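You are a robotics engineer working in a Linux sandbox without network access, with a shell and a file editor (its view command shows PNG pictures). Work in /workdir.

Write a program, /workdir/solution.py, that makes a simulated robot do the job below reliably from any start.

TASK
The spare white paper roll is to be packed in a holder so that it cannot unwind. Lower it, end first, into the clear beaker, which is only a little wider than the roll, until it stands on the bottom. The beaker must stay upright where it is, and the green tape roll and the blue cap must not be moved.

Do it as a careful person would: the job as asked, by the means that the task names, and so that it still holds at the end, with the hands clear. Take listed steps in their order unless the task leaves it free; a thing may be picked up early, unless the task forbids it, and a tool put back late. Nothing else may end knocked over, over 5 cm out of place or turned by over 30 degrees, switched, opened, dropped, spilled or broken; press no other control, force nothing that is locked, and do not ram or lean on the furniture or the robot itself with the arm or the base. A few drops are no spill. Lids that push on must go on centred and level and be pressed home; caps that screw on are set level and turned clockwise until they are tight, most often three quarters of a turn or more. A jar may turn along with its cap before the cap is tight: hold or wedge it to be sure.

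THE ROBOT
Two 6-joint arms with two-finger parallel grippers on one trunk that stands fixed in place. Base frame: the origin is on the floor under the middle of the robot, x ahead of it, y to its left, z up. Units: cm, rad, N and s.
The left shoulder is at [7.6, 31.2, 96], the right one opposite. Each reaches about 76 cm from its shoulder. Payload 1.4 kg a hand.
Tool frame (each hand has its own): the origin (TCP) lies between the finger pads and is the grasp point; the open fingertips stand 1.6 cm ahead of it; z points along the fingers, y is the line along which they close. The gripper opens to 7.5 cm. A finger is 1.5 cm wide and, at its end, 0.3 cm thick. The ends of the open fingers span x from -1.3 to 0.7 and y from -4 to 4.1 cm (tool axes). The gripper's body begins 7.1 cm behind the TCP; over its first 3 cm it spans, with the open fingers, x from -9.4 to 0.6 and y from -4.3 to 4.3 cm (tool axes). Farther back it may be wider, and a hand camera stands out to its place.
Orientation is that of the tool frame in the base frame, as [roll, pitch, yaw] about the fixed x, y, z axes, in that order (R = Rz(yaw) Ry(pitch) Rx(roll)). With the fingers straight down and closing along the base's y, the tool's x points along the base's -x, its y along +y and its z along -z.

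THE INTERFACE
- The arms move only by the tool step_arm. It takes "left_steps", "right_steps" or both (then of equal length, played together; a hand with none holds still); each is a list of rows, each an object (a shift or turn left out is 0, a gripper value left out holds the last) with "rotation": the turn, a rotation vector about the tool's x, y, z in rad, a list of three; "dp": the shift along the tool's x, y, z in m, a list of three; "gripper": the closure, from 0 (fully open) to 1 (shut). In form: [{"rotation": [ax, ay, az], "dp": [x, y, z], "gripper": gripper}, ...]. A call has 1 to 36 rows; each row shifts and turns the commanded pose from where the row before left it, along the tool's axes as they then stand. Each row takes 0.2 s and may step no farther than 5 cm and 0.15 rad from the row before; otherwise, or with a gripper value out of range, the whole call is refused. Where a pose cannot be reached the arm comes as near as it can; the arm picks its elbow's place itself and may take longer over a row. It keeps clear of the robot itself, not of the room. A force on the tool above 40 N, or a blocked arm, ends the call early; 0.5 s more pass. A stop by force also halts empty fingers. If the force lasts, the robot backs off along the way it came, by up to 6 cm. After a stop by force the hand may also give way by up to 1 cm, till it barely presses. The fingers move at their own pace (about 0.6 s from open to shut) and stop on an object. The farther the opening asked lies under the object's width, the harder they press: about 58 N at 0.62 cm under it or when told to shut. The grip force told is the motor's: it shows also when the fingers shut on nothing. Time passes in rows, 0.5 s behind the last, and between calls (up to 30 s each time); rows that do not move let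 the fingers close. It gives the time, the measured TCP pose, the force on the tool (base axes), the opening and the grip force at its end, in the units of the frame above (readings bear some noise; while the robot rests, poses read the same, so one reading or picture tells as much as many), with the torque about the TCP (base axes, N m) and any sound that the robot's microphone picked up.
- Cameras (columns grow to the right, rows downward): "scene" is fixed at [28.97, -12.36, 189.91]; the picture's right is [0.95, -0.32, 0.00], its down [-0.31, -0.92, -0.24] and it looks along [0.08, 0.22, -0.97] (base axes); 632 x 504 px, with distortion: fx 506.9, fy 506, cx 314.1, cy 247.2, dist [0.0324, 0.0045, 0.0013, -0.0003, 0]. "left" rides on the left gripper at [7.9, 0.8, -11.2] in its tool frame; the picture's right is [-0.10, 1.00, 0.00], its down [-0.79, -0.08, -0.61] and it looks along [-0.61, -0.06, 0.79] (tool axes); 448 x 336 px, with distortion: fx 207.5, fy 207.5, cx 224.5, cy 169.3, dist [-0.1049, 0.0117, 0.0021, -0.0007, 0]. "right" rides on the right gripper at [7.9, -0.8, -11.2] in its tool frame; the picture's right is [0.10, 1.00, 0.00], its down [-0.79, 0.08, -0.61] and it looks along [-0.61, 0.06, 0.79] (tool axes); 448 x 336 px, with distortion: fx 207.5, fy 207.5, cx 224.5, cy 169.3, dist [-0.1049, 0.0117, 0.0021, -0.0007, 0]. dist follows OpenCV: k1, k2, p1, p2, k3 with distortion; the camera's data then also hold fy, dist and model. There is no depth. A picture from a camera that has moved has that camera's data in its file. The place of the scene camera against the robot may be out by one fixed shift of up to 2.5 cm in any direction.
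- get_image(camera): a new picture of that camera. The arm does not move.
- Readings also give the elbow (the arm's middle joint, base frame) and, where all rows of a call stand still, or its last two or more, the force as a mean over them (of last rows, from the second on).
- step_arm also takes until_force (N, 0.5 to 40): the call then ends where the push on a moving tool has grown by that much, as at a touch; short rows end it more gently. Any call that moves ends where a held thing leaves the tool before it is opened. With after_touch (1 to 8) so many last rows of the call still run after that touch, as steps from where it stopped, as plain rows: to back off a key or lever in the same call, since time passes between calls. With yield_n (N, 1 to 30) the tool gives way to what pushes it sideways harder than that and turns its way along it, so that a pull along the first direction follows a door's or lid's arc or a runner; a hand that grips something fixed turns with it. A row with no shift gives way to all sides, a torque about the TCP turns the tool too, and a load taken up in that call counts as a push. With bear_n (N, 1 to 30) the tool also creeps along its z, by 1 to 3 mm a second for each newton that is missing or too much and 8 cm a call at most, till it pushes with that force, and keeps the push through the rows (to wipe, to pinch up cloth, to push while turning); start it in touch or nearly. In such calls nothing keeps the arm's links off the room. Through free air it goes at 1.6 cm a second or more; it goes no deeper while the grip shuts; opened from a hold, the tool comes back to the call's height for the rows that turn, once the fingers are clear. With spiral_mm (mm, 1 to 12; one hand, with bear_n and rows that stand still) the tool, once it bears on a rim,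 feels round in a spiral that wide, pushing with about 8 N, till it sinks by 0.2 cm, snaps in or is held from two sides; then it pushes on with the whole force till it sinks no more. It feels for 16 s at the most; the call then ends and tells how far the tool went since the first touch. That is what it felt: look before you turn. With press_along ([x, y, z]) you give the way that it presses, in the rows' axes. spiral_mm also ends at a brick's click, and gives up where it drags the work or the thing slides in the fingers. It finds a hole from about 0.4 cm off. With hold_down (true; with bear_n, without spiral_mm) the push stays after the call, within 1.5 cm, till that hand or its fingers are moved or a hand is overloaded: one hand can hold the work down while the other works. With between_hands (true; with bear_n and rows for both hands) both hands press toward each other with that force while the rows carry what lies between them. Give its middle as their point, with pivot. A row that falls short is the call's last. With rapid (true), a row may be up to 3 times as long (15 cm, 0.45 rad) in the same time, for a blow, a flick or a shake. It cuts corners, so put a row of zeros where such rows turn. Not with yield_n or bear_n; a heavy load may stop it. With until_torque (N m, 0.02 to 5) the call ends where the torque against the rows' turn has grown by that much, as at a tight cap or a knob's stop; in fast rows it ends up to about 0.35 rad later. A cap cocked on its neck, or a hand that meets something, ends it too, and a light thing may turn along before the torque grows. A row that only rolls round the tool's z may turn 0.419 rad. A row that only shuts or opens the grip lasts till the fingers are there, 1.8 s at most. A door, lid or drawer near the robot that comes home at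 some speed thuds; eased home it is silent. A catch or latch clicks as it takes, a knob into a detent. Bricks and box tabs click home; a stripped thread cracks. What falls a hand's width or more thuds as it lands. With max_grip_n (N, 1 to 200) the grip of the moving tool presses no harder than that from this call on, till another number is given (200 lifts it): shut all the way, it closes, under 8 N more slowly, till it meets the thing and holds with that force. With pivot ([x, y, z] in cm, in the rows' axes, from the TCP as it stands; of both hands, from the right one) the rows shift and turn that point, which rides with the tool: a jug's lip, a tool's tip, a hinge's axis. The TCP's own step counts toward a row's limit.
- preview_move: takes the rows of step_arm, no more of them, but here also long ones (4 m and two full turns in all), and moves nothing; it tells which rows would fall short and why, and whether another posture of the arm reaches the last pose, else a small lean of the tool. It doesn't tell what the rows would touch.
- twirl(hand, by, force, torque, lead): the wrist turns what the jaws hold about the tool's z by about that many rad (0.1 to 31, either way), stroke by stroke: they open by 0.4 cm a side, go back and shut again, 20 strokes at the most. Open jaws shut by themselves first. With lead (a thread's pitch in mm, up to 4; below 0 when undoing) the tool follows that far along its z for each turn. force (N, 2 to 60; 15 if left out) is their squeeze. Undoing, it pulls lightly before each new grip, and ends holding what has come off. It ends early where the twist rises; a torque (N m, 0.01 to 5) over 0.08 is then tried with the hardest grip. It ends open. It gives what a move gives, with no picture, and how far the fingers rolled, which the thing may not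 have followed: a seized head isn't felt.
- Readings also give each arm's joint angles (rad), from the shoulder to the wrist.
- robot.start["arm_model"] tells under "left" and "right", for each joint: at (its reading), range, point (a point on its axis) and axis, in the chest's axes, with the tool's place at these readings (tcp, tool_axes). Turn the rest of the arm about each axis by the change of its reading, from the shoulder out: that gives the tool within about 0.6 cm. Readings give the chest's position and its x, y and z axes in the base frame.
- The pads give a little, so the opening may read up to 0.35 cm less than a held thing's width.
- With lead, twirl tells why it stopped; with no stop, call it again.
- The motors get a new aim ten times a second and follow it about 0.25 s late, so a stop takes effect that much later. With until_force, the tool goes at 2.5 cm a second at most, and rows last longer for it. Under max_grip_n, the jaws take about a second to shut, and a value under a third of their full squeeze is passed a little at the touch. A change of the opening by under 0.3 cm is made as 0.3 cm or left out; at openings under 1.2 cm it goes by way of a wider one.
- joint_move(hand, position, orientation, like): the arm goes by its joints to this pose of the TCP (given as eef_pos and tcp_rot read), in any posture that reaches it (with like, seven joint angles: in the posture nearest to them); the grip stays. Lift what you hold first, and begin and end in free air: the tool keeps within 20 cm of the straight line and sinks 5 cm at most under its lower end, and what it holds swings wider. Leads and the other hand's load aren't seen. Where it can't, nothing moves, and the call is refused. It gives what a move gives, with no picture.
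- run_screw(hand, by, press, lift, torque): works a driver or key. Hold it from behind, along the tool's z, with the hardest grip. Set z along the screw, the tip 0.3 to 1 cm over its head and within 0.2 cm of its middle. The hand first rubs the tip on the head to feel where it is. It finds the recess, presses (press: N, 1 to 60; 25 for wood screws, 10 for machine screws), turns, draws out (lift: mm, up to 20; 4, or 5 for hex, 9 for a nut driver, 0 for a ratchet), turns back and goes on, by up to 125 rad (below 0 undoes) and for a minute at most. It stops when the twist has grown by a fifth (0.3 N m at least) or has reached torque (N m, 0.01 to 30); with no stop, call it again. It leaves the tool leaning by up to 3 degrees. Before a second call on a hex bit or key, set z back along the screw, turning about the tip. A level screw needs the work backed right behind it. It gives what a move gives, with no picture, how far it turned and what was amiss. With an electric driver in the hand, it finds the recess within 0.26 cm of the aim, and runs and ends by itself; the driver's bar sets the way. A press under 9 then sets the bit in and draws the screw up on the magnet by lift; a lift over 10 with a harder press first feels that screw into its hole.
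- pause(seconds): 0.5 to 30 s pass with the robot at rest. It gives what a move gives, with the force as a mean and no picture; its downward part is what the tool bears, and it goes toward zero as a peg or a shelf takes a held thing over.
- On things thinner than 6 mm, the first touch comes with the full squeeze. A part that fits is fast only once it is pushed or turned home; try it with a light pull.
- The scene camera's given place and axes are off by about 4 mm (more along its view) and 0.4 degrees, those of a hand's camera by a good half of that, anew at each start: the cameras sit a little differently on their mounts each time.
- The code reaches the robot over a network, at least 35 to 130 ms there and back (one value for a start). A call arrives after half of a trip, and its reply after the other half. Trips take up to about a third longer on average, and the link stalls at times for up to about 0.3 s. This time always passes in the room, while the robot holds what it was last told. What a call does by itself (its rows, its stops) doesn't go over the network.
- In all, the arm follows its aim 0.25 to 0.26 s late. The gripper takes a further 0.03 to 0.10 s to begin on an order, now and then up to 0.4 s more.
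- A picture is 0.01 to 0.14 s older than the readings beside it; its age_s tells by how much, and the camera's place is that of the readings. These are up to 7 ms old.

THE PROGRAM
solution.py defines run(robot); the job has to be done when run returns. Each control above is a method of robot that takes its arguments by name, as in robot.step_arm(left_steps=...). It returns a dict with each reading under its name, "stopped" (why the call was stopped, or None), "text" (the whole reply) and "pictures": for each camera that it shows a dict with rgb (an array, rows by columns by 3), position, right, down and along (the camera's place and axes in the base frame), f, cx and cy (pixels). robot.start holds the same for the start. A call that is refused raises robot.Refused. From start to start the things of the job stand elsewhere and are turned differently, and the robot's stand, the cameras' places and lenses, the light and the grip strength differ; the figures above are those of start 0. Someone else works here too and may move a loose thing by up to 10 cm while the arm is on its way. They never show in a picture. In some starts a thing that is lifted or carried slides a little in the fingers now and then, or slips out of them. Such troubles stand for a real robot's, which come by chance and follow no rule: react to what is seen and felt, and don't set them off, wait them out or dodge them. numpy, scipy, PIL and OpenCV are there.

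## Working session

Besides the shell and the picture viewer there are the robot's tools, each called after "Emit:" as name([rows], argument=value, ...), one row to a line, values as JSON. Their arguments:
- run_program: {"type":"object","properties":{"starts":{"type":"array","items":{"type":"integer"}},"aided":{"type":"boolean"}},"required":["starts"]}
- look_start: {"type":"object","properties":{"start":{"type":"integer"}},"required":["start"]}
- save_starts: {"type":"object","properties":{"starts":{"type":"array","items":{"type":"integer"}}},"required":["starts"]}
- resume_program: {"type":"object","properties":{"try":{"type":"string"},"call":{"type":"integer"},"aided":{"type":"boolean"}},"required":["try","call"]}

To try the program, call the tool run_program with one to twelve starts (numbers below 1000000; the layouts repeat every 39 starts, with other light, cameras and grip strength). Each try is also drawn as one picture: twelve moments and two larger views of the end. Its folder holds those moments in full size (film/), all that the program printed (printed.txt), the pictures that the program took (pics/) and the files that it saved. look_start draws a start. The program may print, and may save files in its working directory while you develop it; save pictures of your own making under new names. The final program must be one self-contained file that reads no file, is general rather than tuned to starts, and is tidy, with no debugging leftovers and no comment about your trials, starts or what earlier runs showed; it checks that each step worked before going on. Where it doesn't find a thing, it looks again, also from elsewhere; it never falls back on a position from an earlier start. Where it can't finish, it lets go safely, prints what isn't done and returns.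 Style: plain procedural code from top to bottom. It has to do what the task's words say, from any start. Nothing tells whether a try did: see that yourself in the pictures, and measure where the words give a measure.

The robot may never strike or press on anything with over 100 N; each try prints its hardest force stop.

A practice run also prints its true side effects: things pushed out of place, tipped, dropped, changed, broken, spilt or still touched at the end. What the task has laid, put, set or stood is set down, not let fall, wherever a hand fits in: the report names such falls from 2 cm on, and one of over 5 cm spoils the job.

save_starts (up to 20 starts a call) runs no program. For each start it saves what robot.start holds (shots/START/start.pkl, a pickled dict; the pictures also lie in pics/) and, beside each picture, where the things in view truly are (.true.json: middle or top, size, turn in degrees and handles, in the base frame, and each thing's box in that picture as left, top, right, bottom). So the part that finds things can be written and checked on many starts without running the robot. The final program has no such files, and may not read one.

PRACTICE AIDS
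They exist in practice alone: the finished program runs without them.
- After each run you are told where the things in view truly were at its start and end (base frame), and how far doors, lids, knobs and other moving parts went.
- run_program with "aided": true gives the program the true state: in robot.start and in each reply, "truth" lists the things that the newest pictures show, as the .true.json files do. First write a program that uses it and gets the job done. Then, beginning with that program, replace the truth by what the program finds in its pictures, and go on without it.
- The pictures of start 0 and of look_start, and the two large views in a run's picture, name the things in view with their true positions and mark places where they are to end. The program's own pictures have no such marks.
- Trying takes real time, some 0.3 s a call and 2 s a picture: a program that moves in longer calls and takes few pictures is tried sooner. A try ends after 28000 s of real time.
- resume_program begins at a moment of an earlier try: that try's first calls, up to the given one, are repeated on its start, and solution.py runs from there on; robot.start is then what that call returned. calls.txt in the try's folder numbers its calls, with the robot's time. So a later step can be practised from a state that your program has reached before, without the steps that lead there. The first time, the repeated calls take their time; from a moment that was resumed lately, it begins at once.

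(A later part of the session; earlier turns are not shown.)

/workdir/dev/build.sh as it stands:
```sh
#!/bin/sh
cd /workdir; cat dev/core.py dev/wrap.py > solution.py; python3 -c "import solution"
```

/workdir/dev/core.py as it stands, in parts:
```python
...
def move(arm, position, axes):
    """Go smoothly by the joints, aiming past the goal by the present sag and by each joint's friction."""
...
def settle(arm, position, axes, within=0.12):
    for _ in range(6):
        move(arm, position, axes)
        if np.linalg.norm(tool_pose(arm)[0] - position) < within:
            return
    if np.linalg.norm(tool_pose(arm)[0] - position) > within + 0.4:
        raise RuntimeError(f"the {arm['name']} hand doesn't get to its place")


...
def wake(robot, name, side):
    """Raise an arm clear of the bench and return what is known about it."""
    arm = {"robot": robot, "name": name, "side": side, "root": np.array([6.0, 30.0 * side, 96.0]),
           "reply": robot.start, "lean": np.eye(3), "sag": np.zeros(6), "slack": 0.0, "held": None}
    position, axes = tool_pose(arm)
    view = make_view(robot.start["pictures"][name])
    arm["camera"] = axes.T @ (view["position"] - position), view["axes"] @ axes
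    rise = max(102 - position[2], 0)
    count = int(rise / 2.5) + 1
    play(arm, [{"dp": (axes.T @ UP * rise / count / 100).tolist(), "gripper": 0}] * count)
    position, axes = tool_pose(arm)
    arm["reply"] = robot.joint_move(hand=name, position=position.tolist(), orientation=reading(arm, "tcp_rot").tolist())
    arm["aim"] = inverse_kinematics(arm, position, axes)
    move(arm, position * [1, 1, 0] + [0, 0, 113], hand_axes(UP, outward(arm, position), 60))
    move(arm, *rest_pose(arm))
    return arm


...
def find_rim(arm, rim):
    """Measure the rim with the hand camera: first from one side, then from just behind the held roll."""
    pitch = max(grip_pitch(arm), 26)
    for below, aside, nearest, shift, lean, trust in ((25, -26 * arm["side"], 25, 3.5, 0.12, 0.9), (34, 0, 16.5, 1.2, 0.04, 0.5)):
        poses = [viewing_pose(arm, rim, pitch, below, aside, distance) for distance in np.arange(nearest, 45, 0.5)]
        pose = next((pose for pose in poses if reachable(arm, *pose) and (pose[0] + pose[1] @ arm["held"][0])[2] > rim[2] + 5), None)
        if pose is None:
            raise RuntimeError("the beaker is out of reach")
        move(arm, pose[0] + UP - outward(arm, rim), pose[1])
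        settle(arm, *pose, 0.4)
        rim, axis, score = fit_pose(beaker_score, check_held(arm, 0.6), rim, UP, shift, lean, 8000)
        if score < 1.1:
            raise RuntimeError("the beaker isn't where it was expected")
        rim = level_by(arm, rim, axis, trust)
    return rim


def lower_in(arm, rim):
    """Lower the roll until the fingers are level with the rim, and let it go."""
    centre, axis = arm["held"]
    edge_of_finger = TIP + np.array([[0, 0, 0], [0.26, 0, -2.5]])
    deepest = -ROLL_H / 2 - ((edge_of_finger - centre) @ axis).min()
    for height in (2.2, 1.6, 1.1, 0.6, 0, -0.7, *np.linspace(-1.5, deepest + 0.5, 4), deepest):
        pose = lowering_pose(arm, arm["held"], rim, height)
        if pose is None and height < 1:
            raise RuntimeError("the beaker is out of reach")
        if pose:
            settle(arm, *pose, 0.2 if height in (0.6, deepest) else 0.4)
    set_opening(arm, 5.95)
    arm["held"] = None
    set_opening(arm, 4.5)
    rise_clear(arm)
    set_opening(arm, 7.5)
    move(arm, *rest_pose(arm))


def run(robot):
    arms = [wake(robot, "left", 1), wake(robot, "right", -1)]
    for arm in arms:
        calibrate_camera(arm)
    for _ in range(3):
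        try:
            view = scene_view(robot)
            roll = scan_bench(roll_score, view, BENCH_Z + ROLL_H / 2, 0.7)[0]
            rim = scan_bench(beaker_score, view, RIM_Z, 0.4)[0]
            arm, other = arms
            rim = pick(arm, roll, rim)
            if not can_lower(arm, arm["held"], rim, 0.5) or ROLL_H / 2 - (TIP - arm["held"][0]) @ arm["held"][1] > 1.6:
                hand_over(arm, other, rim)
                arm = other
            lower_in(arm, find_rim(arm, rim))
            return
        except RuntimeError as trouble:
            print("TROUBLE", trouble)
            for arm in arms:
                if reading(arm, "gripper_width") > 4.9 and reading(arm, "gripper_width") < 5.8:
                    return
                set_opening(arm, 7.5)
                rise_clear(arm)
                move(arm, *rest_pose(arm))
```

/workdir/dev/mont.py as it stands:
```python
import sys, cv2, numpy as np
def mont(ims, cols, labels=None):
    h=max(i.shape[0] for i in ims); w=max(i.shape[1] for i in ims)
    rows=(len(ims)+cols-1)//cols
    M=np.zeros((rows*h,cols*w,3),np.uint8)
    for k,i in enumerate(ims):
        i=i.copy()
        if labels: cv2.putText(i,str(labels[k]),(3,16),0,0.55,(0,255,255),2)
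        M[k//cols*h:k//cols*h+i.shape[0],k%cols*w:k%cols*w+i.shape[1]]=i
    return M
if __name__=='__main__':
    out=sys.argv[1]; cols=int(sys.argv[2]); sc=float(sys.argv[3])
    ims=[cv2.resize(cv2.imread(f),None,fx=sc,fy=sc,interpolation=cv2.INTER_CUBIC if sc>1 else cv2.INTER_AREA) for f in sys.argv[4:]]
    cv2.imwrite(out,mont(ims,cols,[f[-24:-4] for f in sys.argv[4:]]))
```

```bash
cd /workdir; ls runs/010_start0 runs/010_start0/film; cat runs/010_start0/printed.txt | cut -c1-220; cat runs/010_start0/calls.txt | head -80 | cut -c1-150
```

```text
runs/010_start0:
calls.txt
film
film.png
log.pkl
pics
printed.txt
solution.py

runs/010_start0/film:
00_0s.png
01_11s.png
02_21s.png
03_36s.png
04_49s.png
05_64s.png
06_84s.png
07_96s.png
08_110s.png
09_124s.png
10_138s.png
11_149s.png
   !! reach ['right hand out of reach, approached as far as the arm can: row 6 (row 6: joint 4 at its end (1 is at the shoulder); short by 1.1 cm and 0.0 rad)']
  camera [  7.66   0.95 -10.97]
  camera [  7.93  -0.78 -10.91]
  scan#0 roll_score (array([58.96, 25.99, 92.85]), array([-0.,  0.,  1.]), np.float64(3.0068073000951556)) err [-0.74 -0.01  0.05]
  scan#1 beaker_score (array([50.71, 14.09, 99.5 ]), array([-0., -0.,  1.]), np.float64(1.1699688193179605)) err [-0.84  0.13 -0.  ]
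== pick 19.1
  fit#2 left roll s=2.50 at [59.7  25.66 92.76] moved [ 0.74 -0.33 -0.09] daxis [-0.01  0.07 -0.  ] err [-0.   -0.34 -0.04]
  plan (array([ 1.  , -0.07,  0.  ]), 40, 1.15)
== close_in 35.8
  settle [56.37 26.67 99.45] [0.22] first [-0.06 -0.1   0.19] last [-0.06 -0.1   0.19] F [ 0.2 -1.4  2.4] q3 1.64
  fit#3 left roll s=2.04 at [59.89 26.17 92.78] moved [ 0.26 -0.28  0.13] daxis [-0.02  0.01 -0.  ] err [ 0.19  0.17 -0.02]
  settle [59.57 26.22 98.05] [0.13] first [-0.04  0.09 -0.08] last [-0.04  0.09 -0.08] F [-4.9  0.5 -0.3] q3 1.53
  fit#4 left roll s=1.76 at [59.9  26.12 92.87] moved [ 0.06 -0.08  0.11] daxis [ 0.01  0.   -0.  ] err [0.2  0.12 0.07]
  settle [59.64 26.15 96.02] [0.12] first [0.08 0.05 0.08] last [0.08 0.05 0.08] F [-1.9  0.2  3. ] q3 1.59
  fit#5 left roll s=1.25 at [59.97 26.2  92.77] moved [ 0.06  0.07 -0.09] daxis [ 0.01  0.01 -0.  ] err [ 0.27  0.2  -0.03]
  opening 6 5.98
  opening 0 5.35
  fit#6 left roll s=1.24 at [59.94 26.17 92.82] moved [ 0.01 -0.01  0.28] daxis [-0.  0.  0.] err [ 0.24  0.17 -0.08]
  held left [ 2.18 -0.01  2.14] pitch 39.5 depth 1.25 w 5.35 lean [-3.09  0.67  2.72] t 46.4
   !! stopped stopped in row 7 (left hand): the held thing left the tool; the commanded pose is now the measured one
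TROUBLE the left arm was stopped: stopped in row 7 (left hand): the held thing left the tool; the commanded pose is now the measured one
  opening 7.5 7.49
  opening 7.5 7.49
  scan#7 roll_score (array([59.38, 26.13, 92.85]), array([-0.,  0.,  1.]), np.float64(2.9734865799365635)) err [-0.72 -0.07  0.05]
  scan#8 beaker_score (array([50.72, 14.09, 99.5 ]), array([ 0., -0.,  1.]), np.float64(1.1941200617400203)) err [-0.82  0.13 -0.  ]
== pick 68.8
  fit#9 left roll s=2.40 at [59.97 26.6  92.7 ] moved [ 0.59  0.47 -0.15] daxis [ 0.    0.01 -0.  ] err [-0.13  0.4  -0.1 ]
  plan (array([ 1.  , -0.06,  0.  ]), 40, 1.15)
== close_in 84.5
  settle [56.7  26.86 99.49] [0.16] first [ 0.05 -0.04  0.15] last [ 0.05 -0.04  0.15] F [-0.5 -0.7  1.7] q3 1.63
  fit#10 left roll s=2.04 at [60.32 26.45 92.79] moved [ 0.35 -0.21  0.09] daxis [-0.01 -0.   -0.  ] err [ 0.22  0.25 -0.01]
  settle [60.01 26.46 98.07] [0.21] first [-0.01  0.2  -0.06] last [-0.01  0.2  -0.06] F [-4.6  1.2 -2.1] q3 1.50
  fit#11 left roll s=1.75 at [60.36 26.35 92.85] moved [ 0.08 -0.09  0.08] daxis [ 0.01 -0.   -0.  ] err [0.26 0.15 0.05]
  settle [60.1  26.36 96.  ] [0.13] first [0.03 0.06 0.11] last [0.03 0.06 0.11] F [0.4 0.6 2.2] q3 1.55
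  fit#12 left roll s=1.28 at [60.35 26.35 92.81] moved [-0.02  0.   -0.04] daxis [ 0.01 -0.01 -0.  ] err [0.25 0.15 0.01]
  opening 6 5.98
  opening 0 5.35
  fit#13 left roll s=1.24 at [60.42 26.33 92.84] moved [0.05 0.07 0.17] daxis [0.   0.01 0.  ] err [ 0.22  0.13 -0.06]
  held left [ 2.23 -0.01  2.22] pitch 39.7 depth 1.16 w 5.35 lean [-3.11  0.66  2.67] t 95.8
  fit#14 left roll s=1.23 at [ 60.4   26.14 107.75] moved [-0.04  0.   -0.02] daxis [-0.   -0.01  0.  ] err [ 0.2   0.04 -0.05]
  held left [ 2.26 -0.01  2.2 ] pitch 39.7 depth 1.15 w 5.35 lean [-3.11  0.66  2.67] t 103.5
== find_rim 103.5
  settle [ 46.62  24.61 109.54] [0.17] first [-0.    0.07 -0.16] last [-0.    0.07 -0.16] F [0.5 1.  0.3] q3 1.64
  fit#15 left roll s=1.20 at [ 46.82  24.68 106.23] moved [-0.03  0.01 -0.  ] daxis [ 0. -0. -0.] err [ 0.22 -0.02 -0.07]
  held left [ 2.28 -0.    2.18] pitch 39.5 depth 1.15 w 5.35 lean [-3.11  0.66  2.67] t 111.3
  fit#16 left beak s=1.80 at [51.87 14.21 99.4 ] moved [ 0.16 -0.08 -0.05] daxis [-0.01  0.01 -0.  ] err [ 0.32  0.24 -0.1 ]
  settle [ 51.5   13.5  107.86] [0.22] first [-0.02 -0.14  0.17] last [-0.02 -0.14  0.17] F [-3.1  1.8 -2.8] q3 1.42
  fit#17 left roll s=1.27 at [ 51.71  13.25 104.87] moved [ 0.02 -0.01 -0.01] daxis [-0. -0.  0.] err [0.21 0.05 0.07]
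  held left [ 2.27 -0.01  2.21] pitch 39.7 depth 1.14 w 5.35 lean [-3.49  1.16  3.11] t 117.8
  fit#18 left beak s=1.33 at [51.45 14.17 99.54] moved [-0.35 -0.16  0.29] daxis [-0.01  0.01 -0.  ] err [-0.1   0.2   0.04]
== lower_in 117.8
  settle [ 51.19  14.31 107.75] [0.31] first [ 0.05 -0.2   0.24] last [ 0.05 -0.2   0.24] F [ 4.1 -2.   1.8] q3 1.47
  settle [ 51.19  14.31 107.15] [0.23] first [-0.03 -0.15  0.17] last [-0.03 -0.15  0.17] F [ 4.2 -2.   2.4] q3 1.49
  settle [ 51.19  14.31 106.65] [0.06] first [ 0.04 -0.04  0.04] last [ 0.04 -0.04  0.04] F [ 3.9 -2.1  0.8] q3 1.52
  settle [ 51.19  14.31 106.15] [0.07] first [-0.   -0.03  0.07] last [-0.   -0.03  0.07] F [ 4.  -0.3  1.3] q3 1.54
  settle [ 51.19  14.31 105.55] [0.29] first [ 0.03 -0.02  0.29] last [ 0.03 -0.02  0.29] F [ 2.9 -1.   1.7] q3 1.55
  settle [ 51.19  14.31 104.85] [0.03] first [-0.02  0.    0.01] last [-0.02  0.    0.01] F [ 4.2 -1.9  0.3] q3 1.59
  settle [ 51.19  14.31 104.05] [0.1] first [-0.03  0.01 -0.09] last [-0.03  0.01 -0.09] F [ 4.2 -1.3  0.9] q3 1.63
  settle [ 51.19  14.31 103.2 ] [0.04] first [0.02 0.   0.03] last [0.02 0.   0.03] F [ 4.6 -1.1  0.7] q3 1.66
  settle [ 51.19  14.31 102.34] [0.07] first [ 0.02 -0.01  0.07] last [ 0.02 -0.01  0.07] F [ 7.4 -3.2  2. ] q3 1.70
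  settle [ 51.19  14.31 101.49] [0.09] first [ 0.08  0.01 -0.04] last [ 0.08  0.01 -0.04] F [ 0.4 -1.4  0.7] q3 1.73
  settle [ 51.19  14.31 100.99] [0.03] first [-0.01  0.02 -0.01] last [-0.01  0.02 -0.01] F [ 0.4 -0.7  1.3] q3 1.74
  RELEASE roll-rim [-0.25  0.23 -1.8 ] tilts 1 0 fall 4.5
  opening 5.95 5.81
  opening 4.5 4.44
  opening 7.5 7.46
1 0.8 s step_arm
2 1.6 s joint_move
3 5.6 s step_arm
4 9.6 s step_arm
5 11.4 s step_arm
6 12.3 s joint_move
7 14.9 s step_arm
8 19.1 s step_arm
9 19.2 s get_image
10 19.8 s get_image
11 20.5 s get_image
12 29.7 s step_arm
13 32.1 s step_arm
14 32.2 s get_image
15 35.8 s step_arm
16 37.8 s step_arm
17 37.9 s get_image
18 40.5 s step_arm
19 40.6 s get_image
20 42.6 s step_arm
21 42.7 s get_image
22 44.7 s step_arm
23 46.4 s step_arm
24 46.5 s get_image
25 48.6 s step_arm
26 51.1 s step_arm
27 52.7 s step_arm
28 54.1 s step_arm
29 57.1 s step_arm
30 64.1 s step_arm
31 65.2 s step_arm
32 67.0 s step_arm
33 68.8 s step_arm
34 68.9 s get_image
35 78.7 s step_arm
36 81.1 s step_arm
37 81.2 s get_image
38 84.5 s step_arm
39 86.5 s step_arm
40 86.7 s get_image
41 89.5 s step_arm
42 89.6 s get_image
43 91.9 s step_arm
44 92.0 s get_image
45 94.1 s step_arm
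46 95.8 s step_arm
47 95.9 s get_image
48 98.1 s step_arm
49 100.1 s step_arm
50 103.5 s step_arm
51 103.6 s get_image
52 109.9 s step_arm
53 111.3 s step_arm
54 111.4 s get_image
55 116.6 s step_arm
56 117.8 s step_arm
57 117.9 s get_image
58 121.2 s step_arm
59 122.4 s step_arm
60 123.6 s step_arm
61 124.8 s step_arm
62 126.0 s step_arm
63 127.2 s step_arm
64 128.5 s step_arm
65 129.7 s step_arm
66 130.9 s step_arm
67 132.1 s step_arm
68 133.1 s step_arm
69 133.2 s get_image
70 134.4 s step_arm
71 135.6 s step_arm
72 137.0 s step_arm
73 138.2 s step_arm
74 141.0 s step_arm
75 142.2 s step_arm
76 148.9 s step_arm
```

View /workdir/start0/pics/000_scene.png

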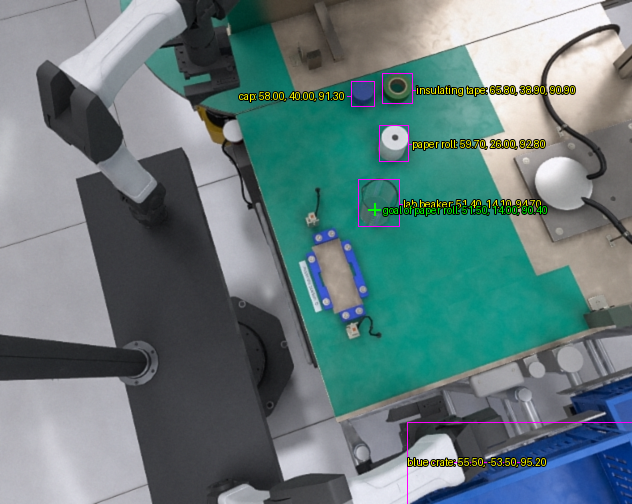

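```bash
cd /workdir; python3 dev/show.py '010_start0:2,3,4,5,6,14,16,18' -f; cat runs/010_start27/printed.txt | cut -c1-200
```

```text
  camera [  8.05   0.81 -11.28]
  camera [  7.77  -0.58 -11.08]
  scan#0 roll_score (array([53.36, 11.23, 92.85]), array([-0., -0.,  1.]), np.float64(3.3076928260563925)) err [-1.74 -0.57  0.05]
  scan#1 beaker_score (array([59.54,  1.37, 99.5 ]), array([0., 0., 1.]), np.float64(1.3643822646925214)) err [-1.93 -0.13 -0.  ]
== pick 20.3
  fit#2 left roll s=2.85 at [55.3  10.29 94.43] moved [ 1.93 -0.94  1.58] daxis [-0.04  0.04 -0.  ] err [ 0.2  -1.51  1.63]
  plan (array([ 0.93, -0.37,  0.  ]), 40, 1.15)
== close_in 39.6
  settle [ 51.88  11.87 100.58] [0.19] first [-0.17  0.09 -0.02] last [-0.17  0.09 -0.02] F [-0.4  0.5  1.2] q3 1.72
  fit#3 left roll s=2.38 at [55.28 11.39 93.95] moved [0.35 0.71 0.17] daxis [-0.02 -0.01 -0.  ] err [ 0.18 -0.41  1.15]
  settle [54.96 11.46 99.22] [0.19] first [ 0.11 -0.04 -0.15] last [ 0.11 -0.04 -0.15] F [-4.6  1.1 -0.4] q3 1.61
  fit#4 left roll s=2.17 at [55.24 11.58 93.9 ] moved [ 0.02  0.22 -0.02] daxis [-0.01  0.   -0.  ] err [ 0.14 -0.22  1.1 ]
  settle [54.96 11.68 97.05] [0.34, 0.09] first [0.13 0.03 0.31] last [ 0.01  0.09 -0.02] F [ 0.8 -0.5  1.6] q3 1.69
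  fit#5 left roll s=1.71 at [55.19 11.55 93.94] moved [-0.02 -0.03  0.04] daxis [-0.01 -0.   -0.  ] err [ 0.09 -0.25  1.14]
  opening 6 6.0
  opening 0 5.36
  fit#6 left roll s=1.66 at [55.19 11.56 93.94] moved [0.03 0.11 0.02] daxis [-0. -0. -0.] err [ 0.09 -0.24  1.04]
  held left [ 2.17 -0.02  2.19] pitch 40.5 depth 1.23 w 5.36 lean [-0.57  3.34  0.3 ] t 51.7
   !! stopped stopped in row 7 (left hand): the held thing left the tool; the commanded pose is now the measured one
TROUBLE the left arm was stopped: stopped in row 7 (left hand): the held thing left the tool; the commanded pose is now the measured one
  opening 7.5 7.52
  opening 7.5 7.52
  scan#7 roll_score (array([53.36, 11.08, 92.85]), array([-0.,  0.,  1.]), np.float64(3.2946488156553877)) err [-1.74 -0.52  0.05]
  scan#8 beaker_score (array([59.55,  1.37, 99.5 ]), array([-0.,  0.,  1.]), np.float64(1.36163734361961)) err [-1.93 -0.13 -0.  ]
== pick 74.3
  fit#9 left roll s=2.83 at [54.89 10.52 93.66] moved [ 1.52 -0.56  0.81] daxis [-0.    0.01 -0.  ] err [-0.21 -1.08  0.86]
  plan (array([ 0.93, -0.37,  0.  ]), 40, 1.15)
== close_in 91.8
  settle [ 51.8   11.78 100.38] [0.18] first [ 0.09 -0.07  0.14] last [ 0.09 -0.07  0.14] F [-0.6 -0.7  2.7] q3 1.75
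  fit#10 left roll s=2.33 at [55.09 11.28 93.92] moved [0.25 0.71 0.35] daxis [-0.02 -0.   -0.  ] err [-0.01 -0.32  1.12]
  settle [54.78 11.38 99.2 ] [0.19] first [ 0.01  0.17 -0.09] last [ 0.01  0.17 -0.09] F [-4.9  1.4 -2. ] q3 1.65
  fit#11 left roll s=2.11 at [55.11 11.41 93.92] moved [0.08 0.13 0.02] daxis [ 0.01 -0.01 -0.  ] err [ 0.01 -0.19  1.12]
  settle [54.87 11.49 97.07] [0.16] first [ 0.04 -0.02  0.16] last [ 0.04 -0.02  0.16] F [ 3.3 -0.9  2.6] q3 1.71
  fit#12 left roll s=1.65 at [55.12 11.36 93.95] moved [-0.   -0.03  0.03] daxis [ 0.   -0.01 -0.  ] err [ 0.02 -0.24  1.15]
  opening 6 6.0
  opening 0 5.36
  fit#13 left roll s=1.67 at [55.14 11.34 93.92] moved [-0.02  0.    0.02] daxis [ 0.   -0.01 -0.  ] err [ 0.04 -0.26  1.12]
  held left [ 2.36 -0.01  2.25] pitch 39.3 depth 1.03 w 5.36 lean [-0.38  3.73  0.01] t 103.3
   !! stopped stopped in row 7 (left hand): the held thing left the tool; the commanded pose is now the measured one
TROUBLE the left arm was stopped: stopped in row 7 (left hand): the held thing left the tool; the commanded pose is now the measured one
  opening 7.5 7.52
  opening 7.5 7.52
  scan#14 roll_score (array([53.8 , 11.18, 92.85]), array([-0., -0.,  1.]), np.float64(3.301230575040211)) err [-1.8  -0.52  0.05]
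  scan#15 beaker_score (array([59.55,  1.37, 99.5 ]), array([ 0., -0.,  1.]), np.float64(1.3639567708950036)) err [-1.93 -0.13  0.  ]
== pick 126.0
  fit#16 left roll s=2.83 at [55.28 10.6  93.55] moved [ 1.48 -0.59  0.7 ] daxis [ 0.    0.01 -0.  ] err [-0.32 -1.1   0.75]
  plan (array([ 0.93, -0.36,  0.  ]), 40, 1.15)
== close_in 144.4
  settle [ 52.24  11.88 100.32] [0.22] first [ 0.13 -0.07  0.16] last [ 0.13 -0.07  0.16] F [0.8 0.9 2.6] q3 1.73
  fit#17 left roll s=2.37 at [55.53 11.33 93.87] moved [0.25 0.65 0.35] daxis [-0.01  0.   -0.  ] err [-0.07 -0.37  1.07]
  settle [55.26 11.43 99.16] [0.36] first [-0.18 -0.21 -0.24] last [-0.18 -0.21 -0.24] F [-5.1  1.7 -2. ] q3 1.64
  fit#18 left roll s=2.06 at [55.59 11.5  93.92] moved [0.08 0.17 0.06] daxis [-0.01 -0.   -0.  ] err [-0.01 -0.2   1.12]
  settle [55.32 11.59 97.06] [0.49, 0.1] first [0.08 0.1  0.48] last [-0.04  0.08 -0.04] F [ 1.  -0.1  1.5] q3 1.70
  fit#19 left roll s=1.70 at [55.57 11.48 93.93] moved [ 0.   -0.02  0.02] daxis [ 0.   -0.01 -0.  ] err [-0.03 -0.22  1.13]
  opening 6 6.0
  opening 0 5.36
  fit#20 left roll s=1.66 at [55.56 11.49 93.92] moved [0.01 0.06 0.02] daxis [ 0.01 -0.01 -0.  ] err [ 0.06 -0.21  1.02]
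  held left [ 2.14 -0.01  2.23] pitch 39.5 depth 1.23 w 5.36 lean [-0.5   4.13  0.04] t 156.8
  fit#21 left roll s=1.56 at [ 55.49  11.56 107.32] moved [-0.08  0.01 -0.63] daxis [ 0.02  0.   -0.  ] err [-0.01 -0.14  1.12]
  held left [ 2.67 -0.03  2.57] pitch 38.3 depth 0.58 w 5.32 lean [-0.5   4.13  0.04] t 164.2
== find_rim 164.2
  settle [ 58.53  12.86 110.57] [0.27] first [-0.04  0.06 -0.26] last [-0.04  0.06 -0.26] F [-7.   1.5 -4.7] q3 1.01
  fit#22 left roll s=1.69 at [ 58.82  12.75 106.61] moved [ 0.03 -0.02 -0.  ] daxis [-0. -0.  0.] err [ 0.02 -0.05  1.11]
  held left [ 2.65 -0.04  2.6 ] pitch 38.4 depth 0.58 w 5.32 lean [-0.5   4.13  0.04] t 168.2
  fit#23 left beak s=2.13 at [ 60.84   1.55 100.56] moved [-0.48 -0.11 -0.02] daxis [-0.  0. -0.] err [-0.64  0.05  1.06]
TROUBLE the left hand doesn't get to its place
```

View /workdir/dev/m.png

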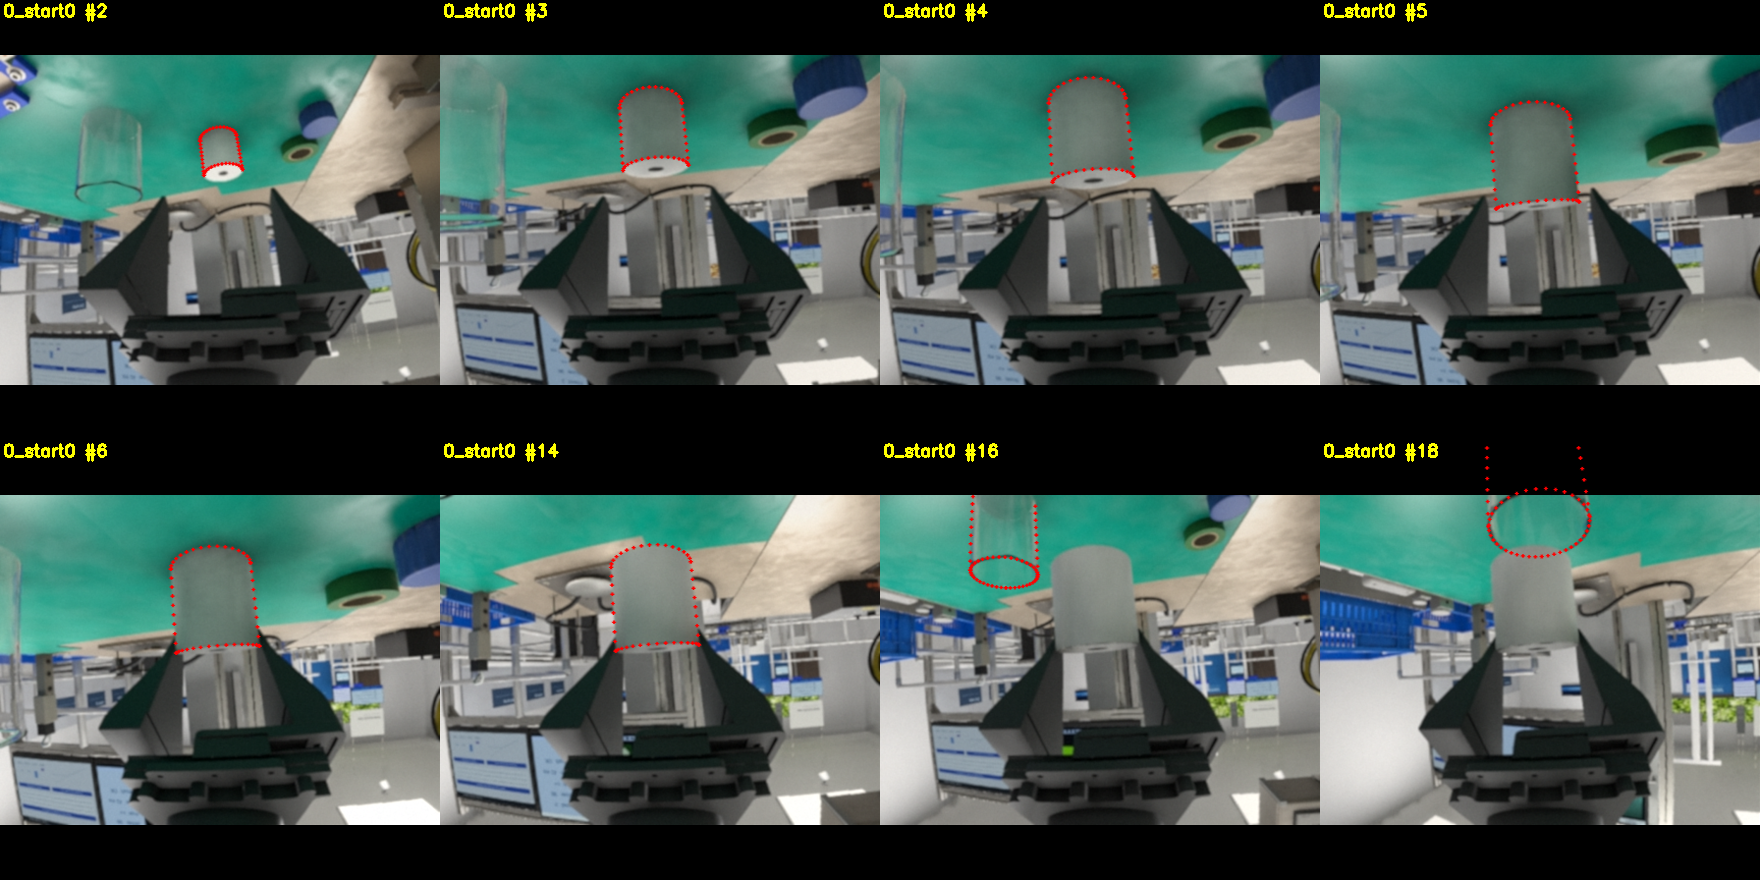

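```bash
cd /workdir; python3 - <<'E'
s=open('dev/core.py').read()
s=s.replace("rise = max(102 - position[2], 0)","rise = max(100.5 - position[2], 0)")
s=s.replace("(34, 0, 16.5, 1.2, 0.04, 0.5)","(30, 0, 16.5, 1.2, 0.04, 0.5)")
s=s.replace("[2] > rim[2] + 5), None)","[2] > rim[2] + 4.5), None)")
s=s.replace("        settle(arm, *pose, 0.4)\n        rim, axis","        move(arm, *pose)\n        rim, axis")
s=s.replace("for _ in range(3):\n        try:","for _ in range(6):\n        try:")
s=s.replace("for height in (2.2, 1.6, 1.1, 0.6, 0, -0.7, *np.linspace(-1.5, deepest + 0.5, 4), deepest):","deepest += 0.15\n    for height in (1.6, 1.1, 0.6, 0, -0.7, *np.linspace(-1.5, deepest + 0.5, 4), deepest):")
open('dev/core.py','w').write(s)
E
sh dev/build.sh; grep -n "deepest" dev/core.py
```

```text
547:    deepest = -ROLL_H / 2 - ((edge_of_finger - centre) @ axis).min()
548:    deepest += 0.15
549:    for height in (1.6, 1.1, 0.6, 0, -0.7, *np.linspace(-1.5, deepest + 0.5, 4), deepest):
554:            settle(arm, *pose, 0.2 if height in (0.6, deepest) else 0.4)
```

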